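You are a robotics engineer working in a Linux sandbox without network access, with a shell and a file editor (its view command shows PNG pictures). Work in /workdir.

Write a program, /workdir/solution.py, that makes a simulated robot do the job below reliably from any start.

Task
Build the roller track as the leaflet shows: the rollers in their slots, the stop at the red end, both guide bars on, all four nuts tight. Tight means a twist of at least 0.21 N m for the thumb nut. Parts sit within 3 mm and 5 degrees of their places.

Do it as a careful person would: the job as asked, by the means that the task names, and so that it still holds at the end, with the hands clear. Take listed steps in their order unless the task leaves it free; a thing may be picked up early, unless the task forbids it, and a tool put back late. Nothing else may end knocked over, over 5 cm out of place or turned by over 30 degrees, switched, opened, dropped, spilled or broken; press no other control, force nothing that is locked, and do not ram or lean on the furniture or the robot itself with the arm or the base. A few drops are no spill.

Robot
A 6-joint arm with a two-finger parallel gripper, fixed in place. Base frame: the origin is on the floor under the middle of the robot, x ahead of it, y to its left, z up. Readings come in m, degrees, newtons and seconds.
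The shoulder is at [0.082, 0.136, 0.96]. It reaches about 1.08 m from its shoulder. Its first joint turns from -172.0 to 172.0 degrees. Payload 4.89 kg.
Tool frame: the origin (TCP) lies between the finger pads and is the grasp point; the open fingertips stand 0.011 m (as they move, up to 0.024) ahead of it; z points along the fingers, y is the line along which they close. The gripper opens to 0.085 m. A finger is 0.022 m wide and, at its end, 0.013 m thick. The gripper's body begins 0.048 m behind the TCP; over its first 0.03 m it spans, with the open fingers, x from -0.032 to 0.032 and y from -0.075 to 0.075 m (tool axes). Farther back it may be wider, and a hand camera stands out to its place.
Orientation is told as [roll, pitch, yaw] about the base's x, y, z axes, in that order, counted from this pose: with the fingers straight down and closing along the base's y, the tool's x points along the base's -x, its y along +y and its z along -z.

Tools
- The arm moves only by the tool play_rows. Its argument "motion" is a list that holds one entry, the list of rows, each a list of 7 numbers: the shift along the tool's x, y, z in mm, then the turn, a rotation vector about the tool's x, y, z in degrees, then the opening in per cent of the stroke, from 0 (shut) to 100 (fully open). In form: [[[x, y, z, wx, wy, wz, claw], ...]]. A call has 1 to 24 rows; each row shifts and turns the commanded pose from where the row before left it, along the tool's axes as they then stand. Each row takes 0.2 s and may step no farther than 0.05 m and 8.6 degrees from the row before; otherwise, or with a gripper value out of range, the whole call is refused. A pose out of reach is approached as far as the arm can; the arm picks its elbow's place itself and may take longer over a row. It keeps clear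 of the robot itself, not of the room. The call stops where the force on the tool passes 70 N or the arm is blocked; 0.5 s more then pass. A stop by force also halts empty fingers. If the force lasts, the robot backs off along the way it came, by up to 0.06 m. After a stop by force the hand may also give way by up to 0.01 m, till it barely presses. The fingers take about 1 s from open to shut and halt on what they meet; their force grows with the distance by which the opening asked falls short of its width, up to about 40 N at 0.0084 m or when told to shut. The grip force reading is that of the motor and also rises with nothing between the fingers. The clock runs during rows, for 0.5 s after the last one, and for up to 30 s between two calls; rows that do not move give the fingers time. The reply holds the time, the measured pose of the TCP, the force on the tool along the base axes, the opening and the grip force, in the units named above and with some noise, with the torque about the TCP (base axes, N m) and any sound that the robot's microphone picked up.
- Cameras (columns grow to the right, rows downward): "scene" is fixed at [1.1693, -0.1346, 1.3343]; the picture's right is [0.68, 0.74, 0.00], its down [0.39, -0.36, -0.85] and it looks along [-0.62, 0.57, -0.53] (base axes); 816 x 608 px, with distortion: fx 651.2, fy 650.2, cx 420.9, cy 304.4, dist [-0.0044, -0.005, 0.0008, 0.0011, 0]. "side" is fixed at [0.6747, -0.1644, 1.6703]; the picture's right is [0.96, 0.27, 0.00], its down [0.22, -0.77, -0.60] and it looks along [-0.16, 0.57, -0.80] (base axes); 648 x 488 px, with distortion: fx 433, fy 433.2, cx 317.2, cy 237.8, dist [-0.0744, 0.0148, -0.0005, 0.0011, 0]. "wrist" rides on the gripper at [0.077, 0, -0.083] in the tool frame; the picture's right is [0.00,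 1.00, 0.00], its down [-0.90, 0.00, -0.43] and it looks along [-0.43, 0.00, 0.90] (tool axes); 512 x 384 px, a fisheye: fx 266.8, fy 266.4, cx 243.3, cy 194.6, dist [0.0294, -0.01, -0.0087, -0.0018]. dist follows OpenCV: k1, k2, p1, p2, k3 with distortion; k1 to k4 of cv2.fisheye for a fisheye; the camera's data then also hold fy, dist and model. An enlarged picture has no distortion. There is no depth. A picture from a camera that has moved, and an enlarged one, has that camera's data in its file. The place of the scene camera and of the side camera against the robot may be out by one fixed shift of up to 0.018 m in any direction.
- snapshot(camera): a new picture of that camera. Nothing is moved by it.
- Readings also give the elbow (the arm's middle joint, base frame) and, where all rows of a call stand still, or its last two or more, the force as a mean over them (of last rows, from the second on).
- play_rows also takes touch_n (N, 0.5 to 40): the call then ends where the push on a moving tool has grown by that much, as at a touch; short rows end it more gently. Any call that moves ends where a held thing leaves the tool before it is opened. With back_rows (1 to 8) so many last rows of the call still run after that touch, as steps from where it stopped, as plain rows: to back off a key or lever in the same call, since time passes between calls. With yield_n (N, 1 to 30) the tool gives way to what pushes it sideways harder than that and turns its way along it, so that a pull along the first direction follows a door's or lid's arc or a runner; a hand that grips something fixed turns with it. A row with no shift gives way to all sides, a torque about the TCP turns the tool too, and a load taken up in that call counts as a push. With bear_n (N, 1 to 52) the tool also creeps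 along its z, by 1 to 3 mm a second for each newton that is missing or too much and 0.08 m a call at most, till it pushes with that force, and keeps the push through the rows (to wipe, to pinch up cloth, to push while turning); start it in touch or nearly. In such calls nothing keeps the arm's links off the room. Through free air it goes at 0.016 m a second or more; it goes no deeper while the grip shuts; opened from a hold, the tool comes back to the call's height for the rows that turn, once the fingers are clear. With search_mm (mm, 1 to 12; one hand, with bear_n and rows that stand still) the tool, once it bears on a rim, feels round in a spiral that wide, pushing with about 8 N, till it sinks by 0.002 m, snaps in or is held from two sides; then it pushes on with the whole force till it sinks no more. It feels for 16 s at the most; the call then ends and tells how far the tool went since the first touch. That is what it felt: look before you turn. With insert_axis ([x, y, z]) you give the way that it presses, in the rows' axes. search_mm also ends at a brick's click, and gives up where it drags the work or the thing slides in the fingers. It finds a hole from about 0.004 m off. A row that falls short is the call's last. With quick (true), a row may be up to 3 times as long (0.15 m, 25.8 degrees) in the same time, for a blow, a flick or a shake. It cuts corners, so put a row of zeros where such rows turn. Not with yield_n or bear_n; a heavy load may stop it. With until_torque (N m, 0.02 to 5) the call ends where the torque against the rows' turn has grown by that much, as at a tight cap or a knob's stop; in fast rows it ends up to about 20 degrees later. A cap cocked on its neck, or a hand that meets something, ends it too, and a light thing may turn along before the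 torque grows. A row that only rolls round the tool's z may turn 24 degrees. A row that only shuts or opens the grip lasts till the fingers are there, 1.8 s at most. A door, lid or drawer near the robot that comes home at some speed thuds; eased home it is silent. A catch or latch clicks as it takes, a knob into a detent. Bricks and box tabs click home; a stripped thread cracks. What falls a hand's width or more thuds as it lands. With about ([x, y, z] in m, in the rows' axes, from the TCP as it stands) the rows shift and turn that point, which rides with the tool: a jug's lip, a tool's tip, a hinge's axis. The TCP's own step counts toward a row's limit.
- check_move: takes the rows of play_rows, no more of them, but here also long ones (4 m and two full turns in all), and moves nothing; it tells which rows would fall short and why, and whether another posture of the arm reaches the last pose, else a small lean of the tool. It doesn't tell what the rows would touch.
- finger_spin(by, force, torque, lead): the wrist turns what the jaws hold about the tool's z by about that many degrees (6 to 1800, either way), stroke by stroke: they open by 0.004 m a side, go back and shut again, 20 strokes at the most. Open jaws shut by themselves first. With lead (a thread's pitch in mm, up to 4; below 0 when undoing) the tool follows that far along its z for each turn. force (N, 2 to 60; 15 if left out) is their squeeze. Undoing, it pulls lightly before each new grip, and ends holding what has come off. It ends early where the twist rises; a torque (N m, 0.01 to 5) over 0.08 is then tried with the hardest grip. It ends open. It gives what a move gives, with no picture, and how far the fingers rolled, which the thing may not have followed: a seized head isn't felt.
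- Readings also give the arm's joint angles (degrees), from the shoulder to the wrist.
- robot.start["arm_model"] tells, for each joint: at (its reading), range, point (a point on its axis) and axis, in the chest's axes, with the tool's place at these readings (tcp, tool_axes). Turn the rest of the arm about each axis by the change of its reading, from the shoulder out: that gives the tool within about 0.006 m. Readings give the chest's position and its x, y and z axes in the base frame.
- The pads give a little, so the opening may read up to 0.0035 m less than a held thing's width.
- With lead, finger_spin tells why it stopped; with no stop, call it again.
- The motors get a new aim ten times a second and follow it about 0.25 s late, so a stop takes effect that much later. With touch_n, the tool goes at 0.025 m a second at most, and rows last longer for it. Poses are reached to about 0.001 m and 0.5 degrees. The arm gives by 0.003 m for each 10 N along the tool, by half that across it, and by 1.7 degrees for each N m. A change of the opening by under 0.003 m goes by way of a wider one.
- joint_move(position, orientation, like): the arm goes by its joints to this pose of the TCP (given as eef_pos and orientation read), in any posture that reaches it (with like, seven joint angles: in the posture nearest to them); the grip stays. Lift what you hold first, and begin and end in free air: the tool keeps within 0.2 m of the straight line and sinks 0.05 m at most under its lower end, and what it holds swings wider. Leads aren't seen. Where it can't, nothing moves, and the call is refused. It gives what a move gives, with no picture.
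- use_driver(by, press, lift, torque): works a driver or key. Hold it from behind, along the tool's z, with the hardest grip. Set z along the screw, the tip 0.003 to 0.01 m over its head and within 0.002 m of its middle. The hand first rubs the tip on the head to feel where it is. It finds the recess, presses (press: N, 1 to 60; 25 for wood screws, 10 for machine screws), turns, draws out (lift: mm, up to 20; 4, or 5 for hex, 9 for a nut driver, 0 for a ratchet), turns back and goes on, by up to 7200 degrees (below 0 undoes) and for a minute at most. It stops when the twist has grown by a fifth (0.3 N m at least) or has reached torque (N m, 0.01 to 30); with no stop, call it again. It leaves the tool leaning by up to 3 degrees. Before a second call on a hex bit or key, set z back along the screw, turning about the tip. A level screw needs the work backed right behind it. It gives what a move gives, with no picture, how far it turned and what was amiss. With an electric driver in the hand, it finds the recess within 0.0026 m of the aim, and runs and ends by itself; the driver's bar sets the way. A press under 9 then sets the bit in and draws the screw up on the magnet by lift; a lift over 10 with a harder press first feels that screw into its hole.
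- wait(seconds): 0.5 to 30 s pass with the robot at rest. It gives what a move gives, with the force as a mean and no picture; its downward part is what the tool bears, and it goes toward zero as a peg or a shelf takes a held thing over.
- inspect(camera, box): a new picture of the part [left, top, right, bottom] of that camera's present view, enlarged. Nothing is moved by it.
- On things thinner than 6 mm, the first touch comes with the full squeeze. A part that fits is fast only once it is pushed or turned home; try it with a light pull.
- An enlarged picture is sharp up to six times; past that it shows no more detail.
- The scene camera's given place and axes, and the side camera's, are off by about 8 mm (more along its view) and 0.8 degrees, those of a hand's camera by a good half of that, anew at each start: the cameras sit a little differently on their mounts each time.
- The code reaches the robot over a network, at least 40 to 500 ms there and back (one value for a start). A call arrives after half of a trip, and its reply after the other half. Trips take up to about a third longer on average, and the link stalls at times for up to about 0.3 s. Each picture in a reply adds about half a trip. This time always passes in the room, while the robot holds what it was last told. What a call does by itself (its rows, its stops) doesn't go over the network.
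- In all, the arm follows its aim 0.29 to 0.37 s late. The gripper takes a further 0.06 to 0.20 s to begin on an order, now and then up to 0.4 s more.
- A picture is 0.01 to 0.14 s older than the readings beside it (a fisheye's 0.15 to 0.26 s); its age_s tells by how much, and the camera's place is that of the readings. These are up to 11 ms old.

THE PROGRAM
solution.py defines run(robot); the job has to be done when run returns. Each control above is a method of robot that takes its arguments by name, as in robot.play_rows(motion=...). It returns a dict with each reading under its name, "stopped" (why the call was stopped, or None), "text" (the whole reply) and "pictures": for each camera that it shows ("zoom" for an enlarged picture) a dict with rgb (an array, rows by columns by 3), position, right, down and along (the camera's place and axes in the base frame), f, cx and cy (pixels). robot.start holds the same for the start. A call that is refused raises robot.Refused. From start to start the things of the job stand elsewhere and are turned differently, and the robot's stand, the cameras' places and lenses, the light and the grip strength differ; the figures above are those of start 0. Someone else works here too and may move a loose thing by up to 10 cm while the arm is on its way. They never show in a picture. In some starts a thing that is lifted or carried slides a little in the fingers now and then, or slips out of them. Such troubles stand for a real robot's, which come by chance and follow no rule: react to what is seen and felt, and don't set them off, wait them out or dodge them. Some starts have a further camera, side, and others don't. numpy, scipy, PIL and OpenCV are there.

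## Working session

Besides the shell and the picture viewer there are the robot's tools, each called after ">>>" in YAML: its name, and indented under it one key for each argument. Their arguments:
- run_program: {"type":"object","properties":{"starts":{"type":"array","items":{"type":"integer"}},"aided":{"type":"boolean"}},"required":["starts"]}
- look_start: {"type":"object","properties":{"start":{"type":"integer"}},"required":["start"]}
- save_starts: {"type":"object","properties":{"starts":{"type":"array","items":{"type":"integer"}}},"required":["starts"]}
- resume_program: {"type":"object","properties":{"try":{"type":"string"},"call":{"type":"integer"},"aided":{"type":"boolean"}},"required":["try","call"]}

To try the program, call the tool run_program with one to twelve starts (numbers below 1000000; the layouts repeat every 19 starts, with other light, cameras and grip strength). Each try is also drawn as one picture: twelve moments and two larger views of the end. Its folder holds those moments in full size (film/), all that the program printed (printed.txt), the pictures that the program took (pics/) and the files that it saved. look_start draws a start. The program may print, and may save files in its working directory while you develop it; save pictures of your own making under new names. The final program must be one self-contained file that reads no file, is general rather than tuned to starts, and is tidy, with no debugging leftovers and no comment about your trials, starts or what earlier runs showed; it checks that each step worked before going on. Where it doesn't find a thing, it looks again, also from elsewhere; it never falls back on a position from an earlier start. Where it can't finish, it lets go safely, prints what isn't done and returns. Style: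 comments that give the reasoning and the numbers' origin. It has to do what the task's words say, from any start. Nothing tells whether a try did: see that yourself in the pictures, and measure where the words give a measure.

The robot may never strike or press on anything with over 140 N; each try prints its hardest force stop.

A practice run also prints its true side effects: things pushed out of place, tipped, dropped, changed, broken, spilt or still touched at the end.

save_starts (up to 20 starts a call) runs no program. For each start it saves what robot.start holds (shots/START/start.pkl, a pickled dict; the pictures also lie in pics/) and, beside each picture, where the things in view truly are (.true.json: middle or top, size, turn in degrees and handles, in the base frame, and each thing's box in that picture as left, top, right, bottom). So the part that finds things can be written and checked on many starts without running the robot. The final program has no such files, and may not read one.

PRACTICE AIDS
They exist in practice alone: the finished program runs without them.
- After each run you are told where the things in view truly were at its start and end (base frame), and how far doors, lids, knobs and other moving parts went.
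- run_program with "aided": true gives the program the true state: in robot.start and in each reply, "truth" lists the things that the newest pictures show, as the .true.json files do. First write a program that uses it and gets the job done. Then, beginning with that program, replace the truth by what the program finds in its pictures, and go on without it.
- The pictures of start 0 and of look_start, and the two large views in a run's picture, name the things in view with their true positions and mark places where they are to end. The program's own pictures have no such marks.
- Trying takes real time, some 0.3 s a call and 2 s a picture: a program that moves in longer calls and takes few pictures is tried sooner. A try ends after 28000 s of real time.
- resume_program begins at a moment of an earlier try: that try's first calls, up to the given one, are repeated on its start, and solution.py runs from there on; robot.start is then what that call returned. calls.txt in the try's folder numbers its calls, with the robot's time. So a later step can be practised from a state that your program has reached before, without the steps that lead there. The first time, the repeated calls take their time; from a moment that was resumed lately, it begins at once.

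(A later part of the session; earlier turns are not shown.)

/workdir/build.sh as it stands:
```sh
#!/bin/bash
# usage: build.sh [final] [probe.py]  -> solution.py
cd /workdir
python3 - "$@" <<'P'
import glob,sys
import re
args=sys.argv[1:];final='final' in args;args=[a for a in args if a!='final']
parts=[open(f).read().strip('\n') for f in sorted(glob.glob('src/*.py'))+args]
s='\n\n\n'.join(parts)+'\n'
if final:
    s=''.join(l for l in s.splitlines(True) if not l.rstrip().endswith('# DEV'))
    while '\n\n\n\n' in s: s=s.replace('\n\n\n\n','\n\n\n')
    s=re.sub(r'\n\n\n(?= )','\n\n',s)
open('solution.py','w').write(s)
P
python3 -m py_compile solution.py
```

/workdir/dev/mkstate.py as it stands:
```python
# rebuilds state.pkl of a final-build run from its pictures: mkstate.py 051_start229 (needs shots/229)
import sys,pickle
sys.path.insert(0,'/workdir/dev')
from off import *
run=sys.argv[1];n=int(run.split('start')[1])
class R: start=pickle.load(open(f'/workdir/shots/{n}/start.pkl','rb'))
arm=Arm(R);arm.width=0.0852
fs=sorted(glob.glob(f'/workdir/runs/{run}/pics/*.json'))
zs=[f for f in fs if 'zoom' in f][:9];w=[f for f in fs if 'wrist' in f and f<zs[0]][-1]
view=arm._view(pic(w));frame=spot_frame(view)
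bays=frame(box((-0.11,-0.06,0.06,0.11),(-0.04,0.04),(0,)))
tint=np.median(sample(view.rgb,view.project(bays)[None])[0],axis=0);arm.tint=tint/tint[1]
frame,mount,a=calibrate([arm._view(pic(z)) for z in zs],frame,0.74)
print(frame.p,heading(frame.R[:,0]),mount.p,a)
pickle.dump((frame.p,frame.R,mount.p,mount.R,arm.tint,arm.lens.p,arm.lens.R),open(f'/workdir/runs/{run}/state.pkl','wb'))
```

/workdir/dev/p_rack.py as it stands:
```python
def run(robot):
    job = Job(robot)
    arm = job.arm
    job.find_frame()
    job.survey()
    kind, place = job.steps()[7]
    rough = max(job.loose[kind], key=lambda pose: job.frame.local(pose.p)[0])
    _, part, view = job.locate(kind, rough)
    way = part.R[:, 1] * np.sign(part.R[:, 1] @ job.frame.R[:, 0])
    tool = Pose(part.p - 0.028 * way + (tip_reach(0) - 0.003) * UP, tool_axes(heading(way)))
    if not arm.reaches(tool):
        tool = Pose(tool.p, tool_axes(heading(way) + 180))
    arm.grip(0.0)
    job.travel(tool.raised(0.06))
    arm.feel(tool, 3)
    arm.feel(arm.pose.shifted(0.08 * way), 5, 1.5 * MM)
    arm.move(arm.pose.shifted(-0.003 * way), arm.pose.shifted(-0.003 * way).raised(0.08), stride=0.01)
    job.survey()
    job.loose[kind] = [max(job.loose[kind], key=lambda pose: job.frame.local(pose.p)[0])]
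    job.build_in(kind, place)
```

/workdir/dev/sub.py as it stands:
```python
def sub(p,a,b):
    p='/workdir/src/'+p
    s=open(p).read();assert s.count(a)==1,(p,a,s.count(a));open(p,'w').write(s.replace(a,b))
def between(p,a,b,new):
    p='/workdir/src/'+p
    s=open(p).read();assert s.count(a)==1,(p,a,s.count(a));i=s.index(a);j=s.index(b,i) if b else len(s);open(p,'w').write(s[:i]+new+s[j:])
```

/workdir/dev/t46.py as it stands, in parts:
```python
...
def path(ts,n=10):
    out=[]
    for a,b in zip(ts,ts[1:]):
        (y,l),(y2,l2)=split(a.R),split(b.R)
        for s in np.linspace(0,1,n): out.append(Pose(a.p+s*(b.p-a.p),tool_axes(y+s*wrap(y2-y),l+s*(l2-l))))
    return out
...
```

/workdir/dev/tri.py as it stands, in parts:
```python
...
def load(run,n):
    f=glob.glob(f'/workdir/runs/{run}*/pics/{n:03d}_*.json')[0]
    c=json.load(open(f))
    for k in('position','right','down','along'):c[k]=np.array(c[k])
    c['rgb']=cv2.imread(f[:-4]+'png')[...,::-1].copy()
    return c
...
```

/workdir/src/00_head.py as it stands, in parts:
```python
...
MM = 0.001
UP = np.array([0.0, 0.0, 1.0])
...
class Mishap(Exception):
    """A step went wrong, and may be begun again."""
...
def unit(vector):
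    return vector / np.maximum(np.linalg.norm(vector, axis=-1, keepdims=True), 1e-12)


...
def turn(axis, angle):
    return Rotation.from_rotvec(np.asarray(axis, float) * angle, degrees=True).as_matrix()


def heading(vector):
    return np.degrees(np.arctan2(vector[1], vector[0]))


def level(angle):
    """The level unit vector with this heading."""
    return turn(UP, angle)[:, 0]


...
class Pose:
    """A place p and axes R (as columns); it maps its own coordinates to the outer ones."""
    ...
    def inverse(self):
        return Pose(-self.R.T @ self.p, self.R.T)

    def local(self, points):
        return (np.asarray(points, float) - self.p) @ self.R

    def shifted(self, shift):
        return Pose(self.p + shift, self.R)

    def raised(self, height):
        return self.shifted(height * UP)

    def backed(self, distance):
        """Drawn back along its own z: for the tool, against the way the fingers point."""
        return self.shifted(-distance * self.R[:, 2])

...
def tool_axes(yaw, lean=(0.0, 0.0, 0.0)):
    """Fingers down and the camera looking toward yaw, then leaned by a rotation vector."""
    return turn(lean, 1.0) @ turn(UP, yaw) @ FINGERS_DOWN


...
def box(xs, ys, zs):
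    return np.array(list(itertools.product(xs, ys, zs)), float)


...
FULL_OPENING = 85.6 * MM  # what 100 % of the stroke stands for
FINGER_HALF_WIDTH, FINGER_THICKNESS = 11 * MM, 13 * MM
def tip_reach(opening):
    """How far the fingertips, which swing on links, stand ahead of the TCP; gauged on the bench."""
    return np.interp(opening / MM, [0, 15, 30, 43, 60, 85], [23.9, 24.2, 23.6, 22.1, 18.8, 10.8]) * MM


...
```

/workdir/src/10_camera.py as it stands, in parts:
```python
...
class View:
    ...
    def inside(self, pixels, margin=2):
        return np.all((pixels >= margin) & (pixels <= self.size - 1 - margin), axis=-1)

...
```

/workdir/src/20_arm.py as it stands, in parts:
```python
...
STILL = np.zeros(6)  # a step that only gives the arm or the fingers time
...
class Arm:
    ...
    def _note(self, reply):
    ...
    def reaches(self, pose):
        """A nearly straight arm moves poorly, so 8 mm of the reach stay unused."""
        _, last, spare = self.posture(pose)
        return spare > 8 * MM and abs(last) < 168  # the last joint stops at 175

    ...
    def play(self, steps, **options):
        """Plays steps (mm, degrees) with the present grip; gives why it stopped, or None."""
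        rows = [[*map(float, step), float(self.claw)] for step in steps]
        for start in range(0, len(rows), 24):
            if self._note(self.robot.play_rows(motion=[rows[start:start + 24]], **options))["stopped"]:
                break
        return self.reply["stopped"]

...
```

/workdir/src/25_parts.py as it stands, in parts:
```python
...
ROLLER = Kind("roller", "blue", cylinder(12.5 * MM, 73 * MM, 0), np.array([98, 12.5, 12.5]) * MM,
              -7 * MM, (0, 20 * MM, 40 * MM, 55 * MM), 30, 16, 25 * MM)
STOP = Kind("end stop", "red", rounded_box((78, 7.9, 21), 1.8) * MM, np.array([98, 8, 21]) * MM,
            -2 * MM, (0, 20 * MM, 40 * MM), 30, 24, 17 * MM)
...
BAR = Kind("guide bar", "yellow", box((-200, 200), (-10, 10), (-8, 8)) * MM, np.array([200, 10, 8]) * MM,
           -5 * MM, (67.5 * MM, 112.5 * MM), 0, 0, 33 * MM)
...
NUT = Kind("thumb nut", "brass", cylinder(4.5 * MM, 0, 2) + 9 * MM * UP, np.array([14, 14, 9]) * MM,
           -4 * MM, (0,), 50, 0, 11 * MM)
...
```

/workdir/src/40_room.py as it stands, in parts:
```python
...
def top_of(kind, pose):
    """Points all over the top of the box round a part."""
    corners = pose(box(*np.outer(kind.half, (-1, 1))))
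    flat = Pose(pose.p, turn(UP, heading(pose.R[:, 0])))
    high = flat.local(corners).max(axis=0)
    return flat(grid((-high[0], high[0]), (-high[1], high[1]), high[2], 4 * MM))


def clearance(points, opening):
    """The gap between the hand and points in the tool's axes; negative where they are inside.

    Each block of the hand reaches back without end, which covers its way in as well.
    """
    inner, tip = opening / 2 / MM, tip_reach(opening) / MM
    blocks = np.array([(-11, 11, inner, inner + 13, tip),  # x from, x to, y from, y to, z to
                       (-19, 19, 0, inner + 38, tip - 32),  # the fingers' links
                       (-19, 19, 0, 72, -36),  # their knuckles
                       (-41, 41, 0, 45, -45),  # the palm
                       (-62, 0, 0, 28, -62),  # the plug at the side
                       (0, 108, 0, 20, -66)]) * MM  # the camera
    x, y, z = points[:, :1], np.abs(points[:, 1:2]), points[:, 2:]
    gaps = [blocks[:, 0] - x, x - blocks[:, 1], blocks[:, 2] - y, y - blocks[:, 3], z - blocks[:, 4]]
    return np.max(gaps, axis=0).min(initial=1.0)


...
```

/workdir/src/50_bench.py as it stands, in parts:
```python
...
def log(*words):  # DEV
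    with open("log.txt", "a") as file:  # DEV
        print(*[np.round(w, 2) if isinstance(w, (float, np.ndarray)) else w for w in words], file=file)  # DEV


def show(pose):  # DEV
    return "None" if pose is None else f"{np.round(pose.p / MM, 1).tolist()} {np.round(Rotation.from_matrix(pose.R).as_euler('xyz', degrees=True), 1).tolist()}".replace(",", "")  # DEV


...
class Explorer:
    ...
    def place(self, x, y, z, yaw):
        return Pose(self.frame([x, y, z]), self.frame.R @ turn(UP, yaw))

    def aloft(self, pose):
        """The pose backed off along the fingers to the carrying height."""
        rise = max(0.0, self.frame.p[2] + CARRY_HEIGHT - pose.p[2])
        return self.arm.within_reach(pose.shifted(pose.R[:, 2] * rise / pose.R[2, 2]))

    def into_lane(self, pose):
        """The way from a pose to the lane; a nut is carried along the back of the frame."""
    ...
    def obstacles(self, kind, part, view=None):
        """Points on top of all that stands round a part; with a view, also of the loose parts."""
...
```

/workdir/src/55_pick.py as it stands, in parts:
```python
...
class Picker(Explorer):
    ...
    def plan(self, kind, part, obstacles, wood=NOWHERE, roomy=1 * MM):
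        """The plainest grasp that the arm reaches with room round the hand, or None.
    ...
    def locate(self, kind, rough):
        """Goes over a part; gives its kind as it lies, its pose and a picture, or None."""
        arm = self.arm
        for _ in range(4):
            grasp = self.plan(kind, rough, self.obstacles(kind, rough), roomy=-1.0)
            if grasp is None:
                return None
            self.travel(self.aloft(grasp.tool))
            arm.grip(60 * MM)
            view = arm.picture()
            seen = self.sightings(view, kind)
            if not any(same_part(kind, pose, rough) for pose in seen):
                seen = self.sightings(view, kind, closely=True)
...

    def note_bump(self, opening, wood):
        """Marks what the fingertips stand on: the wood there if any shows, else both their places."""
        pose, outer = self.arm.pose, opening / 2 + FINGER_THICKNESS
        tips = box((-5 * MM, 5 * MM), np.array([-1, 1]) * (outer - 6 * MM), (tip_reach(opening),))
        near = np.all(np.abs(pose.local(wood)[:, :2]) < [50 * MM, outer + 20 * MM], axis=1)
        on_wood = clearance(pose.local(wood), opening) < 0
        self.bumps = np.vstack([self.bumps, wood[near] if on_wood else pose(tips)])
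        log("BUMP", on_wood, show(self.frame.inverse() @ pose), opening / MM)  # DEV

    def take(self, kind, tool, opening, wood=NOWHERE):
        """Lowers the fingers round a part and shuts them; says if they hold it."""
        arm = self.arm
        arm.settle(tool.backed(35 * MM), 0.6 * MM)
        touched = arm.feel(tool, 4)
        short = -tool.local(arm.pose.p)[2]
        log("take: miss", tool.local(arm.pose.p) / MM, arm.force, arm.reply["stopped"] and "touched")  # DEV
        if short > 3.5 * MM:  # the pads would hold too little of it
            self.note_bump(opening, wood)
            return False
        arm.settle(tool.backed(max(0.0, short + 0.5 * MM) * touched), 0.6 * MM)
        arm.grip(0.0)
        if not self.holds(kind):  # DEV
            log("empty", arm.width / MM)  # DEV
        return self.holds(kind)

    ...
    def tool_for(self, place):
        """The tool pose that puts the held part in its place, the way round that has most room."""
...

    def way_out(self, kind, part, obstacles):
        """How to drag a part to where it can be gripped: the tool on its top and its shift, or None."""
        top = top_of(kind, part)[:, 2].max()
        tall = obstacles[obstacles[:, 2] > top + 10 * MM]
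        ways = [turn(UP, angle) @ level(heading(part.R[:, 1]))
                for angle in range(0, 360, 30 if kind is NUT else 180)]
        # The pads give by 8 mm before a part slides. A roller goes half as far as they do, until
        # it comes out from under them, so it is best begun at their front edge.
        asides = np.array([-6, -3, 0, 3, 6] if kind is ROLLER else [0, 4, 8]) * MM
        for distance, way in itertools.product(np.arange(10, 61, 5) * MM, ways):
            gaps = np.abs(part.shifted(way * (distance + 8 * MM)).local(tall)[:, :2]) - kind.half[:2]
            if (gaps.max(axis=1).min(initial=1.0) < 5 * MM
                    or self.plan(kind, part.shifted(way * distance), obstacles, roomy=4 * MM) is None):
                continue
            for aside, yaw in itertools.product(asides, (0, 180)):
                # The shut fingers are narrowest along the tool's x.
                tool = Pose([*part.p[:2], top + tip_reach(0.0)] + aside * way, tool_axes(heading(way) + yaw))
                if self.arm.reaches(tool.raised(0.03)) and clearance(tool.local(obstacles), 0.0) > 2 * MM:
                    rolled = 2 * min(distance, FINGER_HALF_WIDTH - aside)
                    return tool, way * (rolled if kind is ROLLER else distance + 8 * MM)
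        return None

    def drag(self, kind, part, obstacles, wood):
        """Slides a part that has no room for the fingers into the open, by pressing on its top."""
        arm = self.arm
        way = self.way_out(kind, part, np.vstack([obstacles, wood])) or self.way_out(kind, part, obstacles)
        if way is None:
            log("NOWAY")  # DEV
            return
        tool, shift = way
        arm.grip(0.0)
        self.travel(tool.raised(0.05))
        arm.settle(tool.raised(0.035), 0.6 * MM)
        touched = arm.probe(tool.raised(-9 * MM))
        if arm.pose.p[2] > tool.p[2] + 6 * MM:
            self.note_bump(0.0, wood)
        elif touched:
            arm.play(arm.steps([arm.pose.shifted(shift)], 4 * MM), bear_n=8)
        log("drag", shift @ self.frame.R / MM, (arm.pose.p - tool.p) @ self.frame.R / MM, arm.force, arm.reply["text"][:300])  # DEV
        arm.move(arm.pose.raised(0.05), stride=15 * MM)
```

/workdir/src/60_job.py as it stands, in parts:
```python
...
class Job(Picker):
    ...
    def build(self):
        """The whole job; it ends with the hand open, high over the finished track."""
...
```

View /workdir/view/a.png

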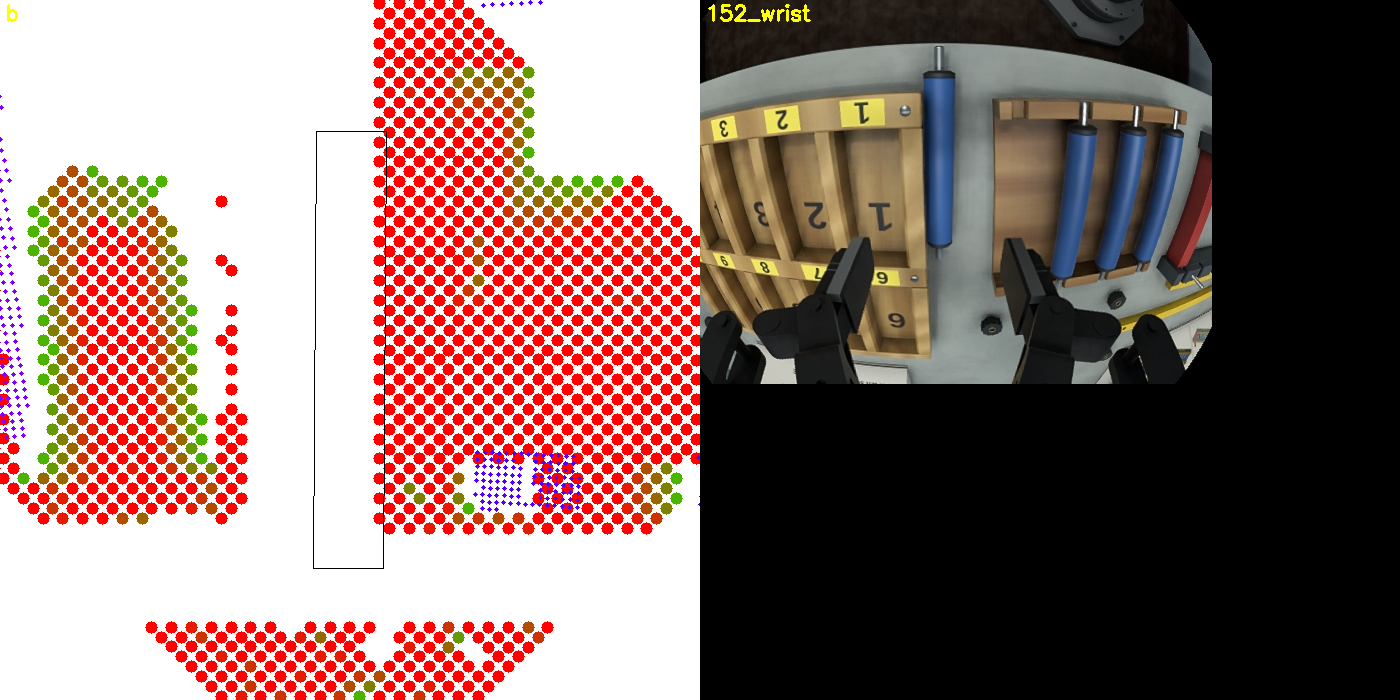

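```bash
cd /workdir && python3 - <<'P'
import sys
sys.path.insert(0,'dev')
from sub import *
f='40_room.py'
sub(f,'''def clearance(points, opening):
    """The gap between the hand and points in the tool's axes; negative where they are inside.
''','''def gaps_to_hand(points, opening):
    """The gaps between the hand and points in the tool's axes; negative where they are inside.
''')
sub(f,'''    return np.max(gaps, axis=0).min(initial=1.0)
''','''    return np.max(gaps, axis=0).min(axis=1)


def clearance(points, opening):
    return gaps_to_hand(points, opening).min(initial=1.0)
''')
f='55_pick.py'
between(f,'    def note_bump(self','    def take(self, kind','''    def note_bump(self, opening, wood):
        """Marks what stopped the hand: any wood that may reach up to it, else both fingertips' places."""
        pose, middle = self.arm.pose, (opening + FINGER_THICKNESS) / 2
        filled = (wood[:, None] - box((0,), (0,), np.arange(0, 40, 2.5) * MM)).reshape(-1, 3)
        now, deeper = (gaps_to_hand(pose.backed(way).local(filled), opening) for way in (0, -3 * MM))
        met = filled[(now >= 0) & (deeper < 0)]
        if len(met):  # a wooden edge runs on along the part
            met = np.vstack([met + way * level(heading(pose.R[:, 0])) for way in (-0.025, 0, 0.025)])
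        else:
            met = pose(box((-5 * MM, 5 * MM), (-middle, middle), (tip_reach(opening),)))
        self.bumps = np.vstack([self.bumps, met])
        log("BUMP", len(met), show(self.frame.inverse() @ pose), opening / MM)  # DEV

''')
between(f,'    def way_out(self','    def drag(self, kind','''    def way_out(self, kind, part, obstacles):
        """How to drag a part to where it can be gripped: the tool on its top and its shift, or None."""
        def free(place):  # other loose parts are as low as this one, and give way
            gaps = np.abs(place.local(firm)[:, :2]) - kind.half[:2]
            return gaps.max(axis=1).min(initial=1.0) > 5 * MM

        top = top_of(kind, part)[:, 2].max()
        firm = np.vstack([obstacles[obstacles[:, 2] > top + 10 * MM], self.bumps])
        ways = [turn(UP, angle) @ level(heading(part.R[:, 1]))
                for angle in range(0, 360, 30 if kind is NUT else 180)]
        # The pads give by 8 mm before a part slides. A roller goes half as far as they do, until
        # it comes out from under them, so it is best begun at their front edge.
        give, asides = (0.0, (-6, -3, 0, 3, 6)) if kind is ROLLER else (8 * MM, (0, 4, 8))
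        for distance in np.arange(10, 61, 5) * MM:
            ways = [way for way in ways if free(part.shifted(way * (distance + give)))]
            for way in ways:
                if self.plan(kind, part.shifted(way * distance), obstacles, roomy=4 * MM) is None:
                    continue
                for aside, yaw in itertools.product(np.array(asides) * MM, (0, 180)):
                    # The shut fingers are narrowest along the tool's x.
                    tool = Pose([*part.p[:2], top + tip_reach(0.0)] + aside * way,
                                tool_axes(heading(way) + yaw))
                    if self.arm.reaches(tool.raised(0.03)) and clearance(tool.local(obstacles), 0) > 2 * MM:
                        rolled = 2 * min(distance, FINGER_HALF_WIDTH - aside)
                        return tool, way * (rolled if kind is ROLLER else distance + give)
        return None

''')
P
cat > dev/p_fuzz.py <<'P'
import random


class Fuzz(Job):
    """Practice only: lets parts fall on the way, to exercise the recovery."""
    chance, nuts = 0.6, True

    def __init__(self, robot):
        super().__init__(robot)
        self.rng = random.Random(int(robot.start["eef_pos"][0] * 1e6) + SEED)
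        self.falls = {}

    def tighten(self, place):
        pass

    def look_over(self):
        pass

    def seat(self, place):
        key, arm, kind = len(self.built), self.arm, self.load.kind
        if self.falls.get(key, 0) < 2 and self.rng.random() < CHANCE[kind.name]:
            self.falls[key] = self.falls.get(key, 0) + 1
            aside = -unit(place.p - self.frame.p) * [1, 1, 0] * (0.06 if kind in (STOP, BAR) else 0.0)
            target = self.tool_for(place).shifted(aside + (0.03 if kind is NUT else 0.06) * UP)
            start, end = self.aloft(arm.pose), self.aloft(target)
            steps = arm.steps([start, *self.into_lane(start), *self.into_lane(end)[::-1], end, target], 45 * MM)
            cut = self.rng.randint(1, 3) if self.rng.random() < 0.35 else self.rng.randint(1, len(steps))
            cut = min(cut, len(steps), 20)
            wide = float(100 * (2 * kind.half[1] + 8 * MM) / FULL_OPENING)
            rows = [[*map(float, s), 0.0] for s in steps[:cut - 1]] + [[*map(float, s), wide] for s in (steps + [STILL] * 3)[cut - 1:cut + 2]]
            arm._note(self.robot.play_rows(motion=[rows]))
            arm.claw = wide
            arm.play([STILL] * 5)
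            self.load = None
            log("FALL", kind.name, cut, len(steps), show(self.frame.inverse() @ arm.pose), arm.reply["time_s"])
            raise Mishap("let fall")
        return super().seat(place)

    def survey(self):
        super().survey()

    def give_up(self, reason):
        super().give_up(reason)
        self.survey()


def run(robot):
    job = Fuzz(robot)
    import builtins
    builtins.print, say = (lambda *a, **k: say(*a, **k) if "file" in k or "Not fin" in a[0] else None), builtins.print
    try:
        job.build()
    except Exception as reason:
        import traceback
        log(traceback.format_exc())
        job.give_up(reason)


SEED = 1
CHANCE = {"roller": 0.6, "end stop": 0.8, "guide bar": 0.7, "thumb nut": 0.6}
P
./build.sh dev/p_rack.py
```

```text
(no output)
```

>>> run_program:
  starts: [229,10]
  aided: true

```text
start 229: the program ran to its end; ended at 338 s after 159 calls; force stops 0; side effects: none; picture: runs/055_start229/film.png
truly, at the start (base frame, m): track roller middle [0.179, 0.706, 0.756], turned -81.0 degrees; track roller middle [0.289, 0.677, 0.766], turned -42.0 degrees; track roller middle [0.33, 0.64, 0.766], turned -42.0 degrees; track roller middle [0.372, 0.602, 0.766], turned -42.0 degrees; track roller middle [0.711, 0.271, 0.766], turned -46.0 degrees; track roller middle [0.75, 0.231, 0.766], turned -46.0 degrees; track roller middle [0.79, 0.191, 0.766], turned -46.0 degrees; track roller middle [0.926, 0.143, 0.752], turned 123.0 degrees; end stop middle [0.475, 0.886, 0.761], turned 64.0 degrees; guide bar middle [0.706, 0.561, 0.748], turned -44.0 degrees; guide bar middle [0.643, 0.566, 0.748], turned -45.0 degrees; thumb nut middle [0.844, 0.369, 0.749], turned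 45.0 degrees; thumb nut middle [0.878, 0.311, 0.749], turned -122.0 degrees; thumb nut middle [1.003, 0.482, 0.749], turned -88.0 degrees; thumb nut middle [0.955, 0.451, 0.749], turned 131.0 degrees; roller holder middle [0.31, 0.659, 0.755], turned -42.0 degrees
truly, at the end (base frame, m): track roller middle [0.179, 0.706, 0.756], turned -81.0 degrees; track roller middle [0.289, 0.677, 0.766], turned -42.0 degrees; track roller middle [0.33, 0.64, 0.766], turned -42.0 degrees; track roller middle [0.372, 0.602, 0.766], turned -42.0 degrees; track roller middle [0.711, 0.271, 0.766], turned -46.0 degrees; track roller middle [0.75, 0.231, 0.766], turned -46.0 degrees; track roller middle [0.79, 0.191, 0.766], turned -46.0 degrees; track roller middle [0.622, 0.346, 0.776], turned -45.0 degrees; end stop middle [0.475, 0.886, 0.761], turned 64.0 degrees; guide bar middle [0.706, 0.561, 0.748], turned -44.0 degrees; guide bar middle [0.643, 0.566, 0.748], turned -45.0 degrees; thumb nut middle [0.844, 0.369, 0.749], turned 45.0 degrees; thumb nut middle [0.878, 0.311, 0.749], turned -122.0 degrees; thumb nut middle [1.003, 0.482, 0.749], turned -88.0 degrees; thumb nut middle [0.955, 0.451, 0.749], turned 131.0 degrees; roller holder middle [0.77, 0.211, 0.755], turned -46.0 degrees

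start 10: the program ran to its end; ended at 427 s after 215 calls; force stops 0; side effects: none; picture: runs/055_start10/film.png
truly, at the start (base frame, m): track roller middle [0.115, 0.644, 0.766], turned -50.0 degrees; track roller middle [0.151, 0.601, 0.766], turned -50.0 degrees; track roller middle [0.187, 0.557, 0.766], turned -50.0 degrees; track roller middle [0.222, 0.514, 0.766], turned -50.0 degrees; track roller middle [0.604, 0.123, 0.766], turned -40.0 degrees; track roller middle [0.647, 0.086, 0.766], turned -40.0 degrees; track roller middle [0.69, 0.05, 0.766], turned -40.0 degrees; track roller middle [0.734, -0.049, 0.752], turned -31.0 degrees; end stop middle [0.274, 0.785, 0.761], turned 131.0 degrees; guide bar middle [0.61, 0.444, 0.748], turned -42.0 degrees; guide bar middle [0.487, 0.471, 0.748], turned -47.0 degrees; thumb nut middle [0.711, 0.249, 0.749], turned -108.0 degrees; thumb nut middle [0.788, 0.181, 0.749], turned 109.0 degrees; thumb nut middle [0.786, 0.401, 0.749], turned 9.0 degrees; thumb nut middle [0.857, 0.137, 0.749], turned 176.0 degrees; roller holder middle [0.668, 0.068, 0.755], turned -40.0 degrees
truly, at the end (base frame, m): track roller middle [0.115, 0.644, 0.766], turned -50.0 degrees; track roller middle [0.151, 0.601, 0.766], turned -50.0 degrees; track roller middle [0.187, 0.557, 0.766], turned -50.0 degrees; track roller middle [0.222, 0.514, 0.766], turned -50.0 degrees; track roller middle [0.515, 0.24, 0.776], turned -45.0 degrees; track roller middle [0.647, 0.086, 0.766], turned -40.0 degrees; track roller middle [0.69, 0.05, 0.766], turned -40.0 degrees; track roller middle [0.752, -0.062, 0.752], turned -45.0 degrees; end stop middle [0.274, 0.785, 0.761], turned 131.0 degrees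; guide bar middle [0.61, 0.444, 0.748], turned -42.0 degrees; guide bar middle [0.487, 0.471, 0.748], turned -47.0 degrees; thumb nut middle [0.711, 0.249, 0.749], turned -108.0 degrees; thumb nut middle [0.788, 0.181, 0.749], turned 109.0 degrees; thumb nut middle [0.786, 0.401, 0.749], turned 9.0 degrees; thumb nut middle [0.857, 0.137, 0.749], turned 176.0 degrees; roller holder middle [0.668, 0.068, 0.755], turned -40.0 degrees
```

```bash
cd /workdir; for s in 229 10; do echo == $s; grep -E "^(locate|near|BUMP|drag|NOWAY|BUILT|survey|take)" runs/055_start$s/log.txt | tail -n +3 | cut -c1-105 | head -30; done
```

```text
== 229
survey [8, 2, 2, 4] end -0.55 [37.3 363.5 133.5] [64.0 0.0 8.5]
locate roller True [515.5 68.5 20.0] [0.0 0.0 89.9] [516.7 67.1 12.5] [0.0 0.0 89.9]
near [516.9 67.8 12.7] [-0.0 0.6 89.9] grasp [0.0 0.0 15.8] [180.0 0.0 180.0] 37.0
take: miss [  0.79  -0.13 -27.97] [ 0.3 -0.4  0.5] touched
BUMP 42 [517.0 67.5 56.5] [-179.6 -0.5 -90.4] 37.0
locate roller True [515.6 68.6 20.0] [0.0 0.0 90.2] [516.7 67.4 12.5] [0.0 0.0 89.8]
near [516.6 67.2 12.7] [0.0 0.5 90.0] grasp [-55.0 0.0 15.8] [180.0 0.0 180.0] 37.0
take: miss [ 1.000e-02  4.000e-02 -2.785e+01] [-0.9 -0.9  0.4] touched
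BUMP 27 [516.5 12.6 56.8] [-179.9 -0.3 -89.8] 37.0
locate roller True [515.2 65.9 20.0] [0.0 0.0 -89.8] [516.5 67.4 12.5] [0.0 0.0 -90.0]
near [516.5 67.6 12.7] [-0.0 0.2 -90.1] grasp [-55.0 -4.0 18.8] [168.0 0.0 -180.0] 37.0
take: miss [  0.36   0.96 -20.58] [ 0.2 -0.1  0.3] touched
BUMP 42 [509.2 122.9 52.0] [167.9 -0.3 89.8] 37.0
locate roller True [515.8 66.4 20.0] [0.0 0.0 -90.0] [516.4 67.7 12.5] [0.0 0.0 -90.0]
drag [-1.6e+01  1.0e-02  0.0e+00] [-15.48   0.27  -0.2 ] [-1.4 -1.2  9. ] time_s: 282.3
locate roller True [494.3 68.6 20.0] [0.0 0.0 89.8] [493.5 67.3 12.5] [0.0 0.0 90.0]
near [493.5 67.2 12.7] [-0.0 -0.0 90.0] grasp [0.0 4.0 18.8] [-168.0 0.0 180.0] 37.0
take: miss [ 1.44 -0.08 -0.3 ] [ 0.3  0.2 -0.1] None
BUILT roller 337.8
== 10
survey [8, 2, 2, 4] end -0.54 [-53.0 369.9 133.5] [64.0 0.0 3.8]
locate roller True [515.9 -46.6 20.0] [0.0 0.0 90.3] [516.4 -47.8 12.5] [0.0 0.0 90.0]
near [516.8 -47.2 12.2] [0.0 0.3 90.0] grasp [0.0 0.0 15.8] [180.0 0.0 180.0] 37.0
take: miss [  0.18  -0.3  -28.79] [-0.1  0.5  0.8] touched
BUMP 36 [517.1 -47.1 56.8] [-179.8 -0.4 -89.7] 37.0
locate roller True [515.8 -46.1 20.0] [0.0 0.0 90.2] [517.0 -47.6 12.5] [0.0 0.0 89.8]
near [516.9 -47.6 12.6] [0.0 0.5 90.0] grasp [-55.0 0.0 15.8] [180.0 0.0 180.0] 37.0
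take: miss [ -0.53   0.39 -27.81] [0.4 0.7 0.9] touched
BUMP 27 [516.5 -101.7 56.7] [-179.8 -0.7 -90.3] 37.0
locate roller True [515.1 -49.2 20.0] [0.0 0.0 -89.7] [516.2 -47.8 12.5] [0.0 0.0 -90.0]
near [516.4 -48.1 12.4] [-0.0 0.6 -90.0] grasp [-55.0 -0.0 15.8] [180.0 0.0 180.0] 37.0
take: miss [  0.03   0.59 -27.92] [-0.1  0.5  0.5] touched
BUMP 36 [517.0 6.4 56.7] [179.9 -0.6 90.3] 37.0
locate roller True [515.7 -48.9 20.0] [0.0 0.0 -90.1] [516.1 -47.5 12.5] [0.0 0.0 -90.0]
BUMP 15 [521.1 -48.5 57.9] [-179.7 0.1 -0.0] 0.0
drag [-2.e+01  1.e-02  0.e+00] [-1.03 -0.97  9.  ] [-0.1 -0.9  0.3] time_s: 257.0
locate roller True [516.1 -47.1 20.0] [0.0 0.0 90.1] [516.7 -48.0 12.5] [0.0 0.0 89.9]
NOWAY
locate roller True [516.2 -46.8 20.0] [0.0 0.0 90.2] [516.9 -48.0 12.5] [0.0 0.0 89.7]
NOWAY
locate roller True [516.0 -47.1 20.0] [0.0 0.0 90.1] [517.0 -47.9 12.5] [0.0 0.0 89.8]
NOWAY
locate roller True [516.2 -46.7 20.0] [0.0 0.0 90.1] [516.8 -47.8 12.5] [0.0 0.0 89.7]
NOWAY
locate roller True [516.2 -46.7 20.0] [0.0 0.0 89.9] [516.9 -48.1 12.5] [0.0 0.0 89.7]
NOWAY
locate roller True [516.0 -46.5 20.0] [0.0 0.0 89.9] [516.5 -47.9 12.5] [0.0 0.0 89.8]
NOWAY
locate roller True [516.0 -47.1 20.0] [0.0 0.0 89.8] [516.6 -47.9 12.5] [0.0 0.0 89.8]
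NOWAY
```

```bash
cd /workdir && python3 - <<'P'
import sys
sys.path.insert(0,'dev')
from sub import *
f='55_pick.py'
sub(f,'def way_out(self, kind, part, obstacles):','def way_out(self, kind, part, obstacles, wood):')
sub(f,'''        top = top_of(kind, part)[:, 2].max()
        firm''','''        top, around = top_of(kind, part)[:, 2].max(), np.vstack([obstacles, wood])
        firm''')
sub(f,'clearance(tool.local(obstacles), 0) > 2 * MM','clearance(tool.local(around), 0) > 2 * MM')
sub(f,'''        arm = self.arm
        way = self.way_out(kind, part, np.vstack([obstacles, wood])) or self.way_out(kind, part, obstacles)
''','''        arm, way = self.arm, self.way_out(kind, part, obstacles, wood)
''')
P
sed -n '/def note_bump/,/def take(/p;/def way_out/,$p' src/55_pick.py; ./build.sh dev/p_rack.py
```

```text
    def note_bump(self, opening, wood):
        """Marks what stopped the hand: any wood that may reach up to it, else both fingertips' places."""
        pose, middle = self.arm.pose, (opening + FINGER_THICKNESS) / 2
        filled = (wood[:, None] - box((0,), (0,), np.arange(0, 40, 2.5) * MM)).reshape(-1, 3)
        now, deeper = (gaps_to_hand(pose.backed(way).local(filled), opening) for way in (0, -3 * MM))
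        met = filled[(now >= 0) & (deeper < 0)]
        if len(met):  # a wooden edge runs on along the part
            met = np.vstack([met + way * level(heading(pose.R[:, 0])) for way in (-0.025, 0, 0.025)])
        else:
            met = pose(box((-5 * MM, 5 * MM), (-middle, middle), (tip_reach(opening),)))
        self.bumps = np.vstack([self.bumps, met])
        log("BUMP", len(met), show(self.frame.inverse() @ pose), opening / MM)  # DEV

    def take(self, kind, tool, opening, wood=NOWHERE):
    def way_out(self, kind, part, obstacles, wood):
        """How to drag a part to where it can be gripped: the tool on its top and its shift, or None."""
        def free(place):  # other loose parts are as low as this one, and give way
            gaps = np.abs(place.local(firm)[:, :2]) - kind.half[:2]
            return gaps.max(axis=1).min(initial=1.0) > 5 * MM

        top, around = top_of(kind, part)[:, 2].max(), np.vstack([obstacles, wood])
        firm = np.vstack([obstacles[obstacles[:, 2] > top + 10 * MM], self.bumps])
        ways = [turn(UP, angle) @ level(heading(part.R[:, 1]))
                for angle in range(0, 360, 30 if kind is NUT else 180)]
        # The pads give by 8 mm before a part slides. A roller goes half as far as they do, until
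        # it comes out from under them, so it is best begun at their front edge.
        give, asides = (0.0, (-6, -3, 0, 3, 6)) if kind is ROLLER else (8 * MM, (0, 4, 8))
        for distance in np.arange(10, 61, 5) * MM:
            ways = [way for way in ways if free(part.shifted(way * (distance + give)))]
            for way in ways:
                if self.plan(kind, part.shifted(way * distance), obstacles, roomy=4 * MM) is None:
                    continue
                for aside, yaw in itertools.product(np.array(asides) * MM, (0, 180)):
                    # The shut fingers are narrowest along the tool's x.
                    tool = Pose([*part.p[:2], top + tip_reach(0.0)] + aside * way,
                                tool_axes(heading(way) + yaw))
                    if self.arm.reaches(tool.raised(0.03)) and clearance(tool.local(around), 0) > 2 * MM:
                        rolled = 2 * min(distance, FINGER_HALF_WIDTH - aside)
                        return tool, way * (rolled if kind is ROLLER else distance + give)
        return None

    def drag(self, kind, part, obstacles, wood):
        """Slides a part that has no room for the fingers into the open, by pressing on its top."""
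        arm, way = self.arm, self.way_out(kind, part, obstacles, wood)
        if way is None:
            log("NOWAY")  # DEV
            return
        tool, shift = way
        arm.grip(0.0)
        self.travel(tool.raised(0.05))
        arm.settle(tool.raised(0.035), 0.6 * MM)
        touched = arm.probe(tool.raised(-9 * MM))
        if arm.pose.p[2] > tool.p[2] + 6 * MM:
            self.note_bump(0.0, wood)
        elif touched:
            arm.play(arm.steps([arm.pose.shifted(shift)], 4 * MM), bear_n=8)
        log("drag", shift @ self.frame.R / MM, (arm.pose.p - tool.p) @ self.frame.R / MM, arm.force, arm.reply["text"][:300])  # DEV
        arm.move(arm.pose.raised(0.05), stride=15 * MM)
```

>>> run_program:
  starts: [10,14]
  aided: true

```text
start 10: the program ran to its end; ended at 348 s after 177 calls; force stops 0; side effects: none; picture: runs/056_start10/film.png
truly, at the start (base frame, m): track roller middle [0.115, 0.644, 0.766], turned -50.0 degrees; track roller middle [0.151, 0.601, 0.766], turned -50.0 degrees; track roller middle [0.187, 0.557, 0.766], turned -50.0 degrees; track roller middle [0.222, 0.514, 0.766], turned -50.0 degrees; track roller middle [0.604, 0.123, 0.766], turned -40.0 degrees; track roller middle [0.647, 0.086, 0.766], turned -40.0 degrees; track roller middle [0.69, 0.05, 0.766], turned -40.0 degrees; track roller middle [0.734, -0.049, 0.752], turned -31.0 degrees; end stop middle [0.274, 0.785, 0.761], turned 131.0 degrees; guide bar middle [0.61, 0.444, 0.748], turned -42.0 degrees; guide bar middle [0.487, 0.471, 0.748], turned -47.0 degrees; thumb nut middle [0.711, 0.249, 0.749], turned -108.0 degrees; thumb nut middle [0.788, 0.181, 0.749], turned 109.0 degrees; thumb nut middle [0.786, 0.401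, 0.749], turned 9.0 degrees; thumb nut middle [0.857, 0.137, 0.749], turned 176.0 degrees; roller holder middle [0.668, 0.068, 0.755], turned -40.0 degrees
truly, at the end (base frame, m): track roller middle [0.115, 0.644, 0.766], turned -50.0 degrees; track roller middle [0.151, 0.601, 0.766], turned -50.0 degrees; track roller middle [0.187, 0.557, 0.766], turned -50.0 degrees; track roller middle [0.222, 0.514, 0.766], turned -50.0 degrees; track roller middle [0.604, 0.123, 0.766], turned -40.0 degrees; track roller middle [0.647, 0.086, 0.766], turned -40.0 degrees; track roller middle [0.69, 0.05, 0.766], turned -40.0 degrees; track roller middle [0.516, 0.241, 0.776], turned 135.0 degrees; end stop middle [0.274, 0.785, 0.761], turned 131.0 degrees; guide bar middle [0.61, 0.444, 0.748], turned -42.0 degrees; guide bar middle [0.487, 0.471, 0.748], turned -47.0 degrees; thumb nut middle [0.711, 0.249, 0.749], turned -108.0 degrees; thumb nut middle [0.788, 0.181, 0.749], turned 109.0 degrees; thumb nut middle [0.786, 0.401, 0.749], turned 9.0 degrees; thumb nut middle [0.857, 0.137, 0.749], turned 176.0 degrees; roller holder middle [0.668, 0.068, 0.755], turned -40.0 degrees

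start 14: the program ran to its end; ended at 216 s after 116 calls; force stops 0; side effects: none; picture: runs/056_start14/film.png
truly, at the start (base frame, m): track roller middle [0.117, 0.664, 0.755], turned 99.0 degrees; track roller middle [0.218, 0.609, 0.766], turned -50.0 degrees; track roller middle [0.254, 0.566, 0.766], turned -50.0 degrees; track roller middle [0.29, 0.523, 0.766], turned -50.0 degrees; track roller middle [0.646, 0.189, 0.766], turned -54.0 degrees; track roller middle [0.679, 0.144, 0.766], turned -54.0 degrees; track roller middle [0.712, 0.099, 0.766], turned -54.0 degrees; track roller middle [0.828, 0.064, 0.752], turned -62.0 degrees; end stop middle [0.359, 0.867, 0.761], turned -171.0 degrees; guide bar middle [0.575, 0.553, 0.748], turned -48.0 degrees; guide bar middle [0.513, 0.52, 0.748], turned -48.0 degrees; thumb nut middle [0.747, 0.368, 0.749], turned -77.0 degrees; thumb nut middle [0.739, 0.299, 0.749], turned -162.0 degrees; thumb nut middle [0.831, 0.402, 0.749], turned 81.0 degrees; thumb nut middle [0.913, 0.336, 0.749], turned 51.0 degrees; leaflet middle [0.669, 0.716, 0.873], turned -55.0 degrees
truly, at the end (base frame, m): track roller middle [0.117, 0.664, 0.755], turned 99.0 degrees; track roller middle [0.218, 0.609, 0.766], turned -50.0 degrees; track roller middle [0.254, 0.566, 0.766], turned -50.0 degrees; track roller middle [0.29, 0.523, 0.766], turned -50.0 degrees; track roller middle [0.646, 0.189, 0.766], turned -54.0 degrees; track roller middle [0.679, 0.144, 0.766], turned -54.0 degrees; track roller middle [0.712, 0.099, 0.766], turned -54.0 degrees; track roller middle [0.553, 0.277, 0.776], turned -45.0 degrees; end stop middle [0.359, 0.867, 0.761], turned -171.0 degrees;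 guide bar middle [0.575, 0.553, 0.748], turned -48.0 degrees; guide bar middle [0.513, 0.52, 0.748], turned -48.0 degrees; thumb nut middle [0.747, 0.368, 0.749], turned -77.0 degrees; thumb nut middle [0.739, 0.299, 0.749], turned -162.0 degrees; thumb nut middle [0.831, 0.402, 0.749], turned 81.0 degrees; thumb nut middle [0.913, 0.336, 0.749], turned 51.0 degrees; roller holder middle [0.696, 0.121, 0.755], turned -54.0 degrees
```

```bash
cd /workdir; for d in $(ls -d runs/*_start10 | tail -1) $(ls -d runs/*_start14 | tail -1); do echo == $d; grep -E "^(locate|near|BUMP|drag|NOWAY|BUILT|survey)" $d/log.txt | tail -n +3 | cut -c1-105 | head -24; done
```

```text
== runs/056_start10
survey [8, 2, 2, 4] end -0.54 [-52.6 370.3 133.5] [64.0 0.0 3.9]
locate roller True [516.3 -46.8 20.0] [0.0 0.0 90.0] [516.6 -48.3 12.5] [0.0 0.0 90.0]
near [516.6 -47.9 12.3] [-0.0 0.1 89.9] grasp [0.0 0.0 15.8] [180.0 0.0 180.0] 37.0
BUMP 30 [516.3 -48.3 56.8] [179.7 -0.2 -90.2] 37.0
locate roller True [516.1 -45.8 20.0] [0.0 0.0 90.1] [517.2 -47.8 12.5] [0.0 0.0 89.9]
near [517.0 -47.8 12.7] [0.0 0.5 90.0] grasp [-55.0 0.0 15.8] [180.0 0.0 180.0] 37.0
BUMP 36 [517.5 -102.1 56.8] [-179.9 -0.8 -90.1] 37.0
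locate roller True [515.3 -50.0 20.0] [0.0 0.0 -90.2] [516.1 -48.1 12.5] [0.0 0.0 -90.0]
near [516.2 -48.5 12.7] [-0.0 0.4 -90.0] grasp [-55.0 0.0 15.8] [180.0 0.0 180.0] 37.0
BUMP 36 [517.2 7.1 57.0] [-179.8 -0.3 89.9] 37.0
locate roller True [515.3 -49.2 20.0] [0.0 0.0 -90.0] [516.0 -47.7 12.5] [0.0 0.0 -90.1]
drag [-16.     0.02   0.  ] [-15.76   0.28  -0.79] [-0.1  1.4  9.2] time_s: 252.3
locate roller True [516.1 -47.4 20.0] [0.0 0.0 90.2] [516.9 -48.2 12.5] [0.0 0.0 89.8]
drag [-16.     0.06   0.  ] [-14.44  -0.06  -0.19] [0.3 0.4 9.4] time_s: 288.9
locate roller True [493.7 -50.3 20.0] [0.0 0.0 -90.0] [492.9 -49.0 12.5] [0.0 0.0 -89.9]
near [493.1 -49.0 13.0] [0.0 0.2 -89.9] grasp [0.0 0.0 15.8] [180.0 0.0 180.0] 37.0
BUILT roller 348.2
== runs/056_start14
survey [8, 1, 2, 4] end -0.55 [-94.2 362.6 133.5] [64.0 0.0 -9.7]
locate roller True [481.3 46.5 20.0] [0.0 0.0 72.8] [481.0 45.4 12.5] [0.0 0.0 72.9]
near [480.6 45.7 12.3] [-0.0 0.1 72.8] grasp [0.0 0.0 15.8] [180.0 0.0 180.0] 37.0
BUMP 21 [481.2 45.4 52.6] [180.0 -0.1 -107.3] 37.0
locate roller True [481.4 47.6 20.0] [0.0 0.0 72.8] [480.7 45.4 12.5] [0.0 0.0 72.9]
near [480.5 45.6 12.2] [0.0 -0.4 72.9] grasp [-55.0 -0.0 15.8] [180.0 0.0 180.0] 37.0
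BUILT roller 215.2
```

```bash
cd /workdir && cp -r src dev/src_056 && ./build.sh dev/p_fuzz.py
```

```text
(no output)
```

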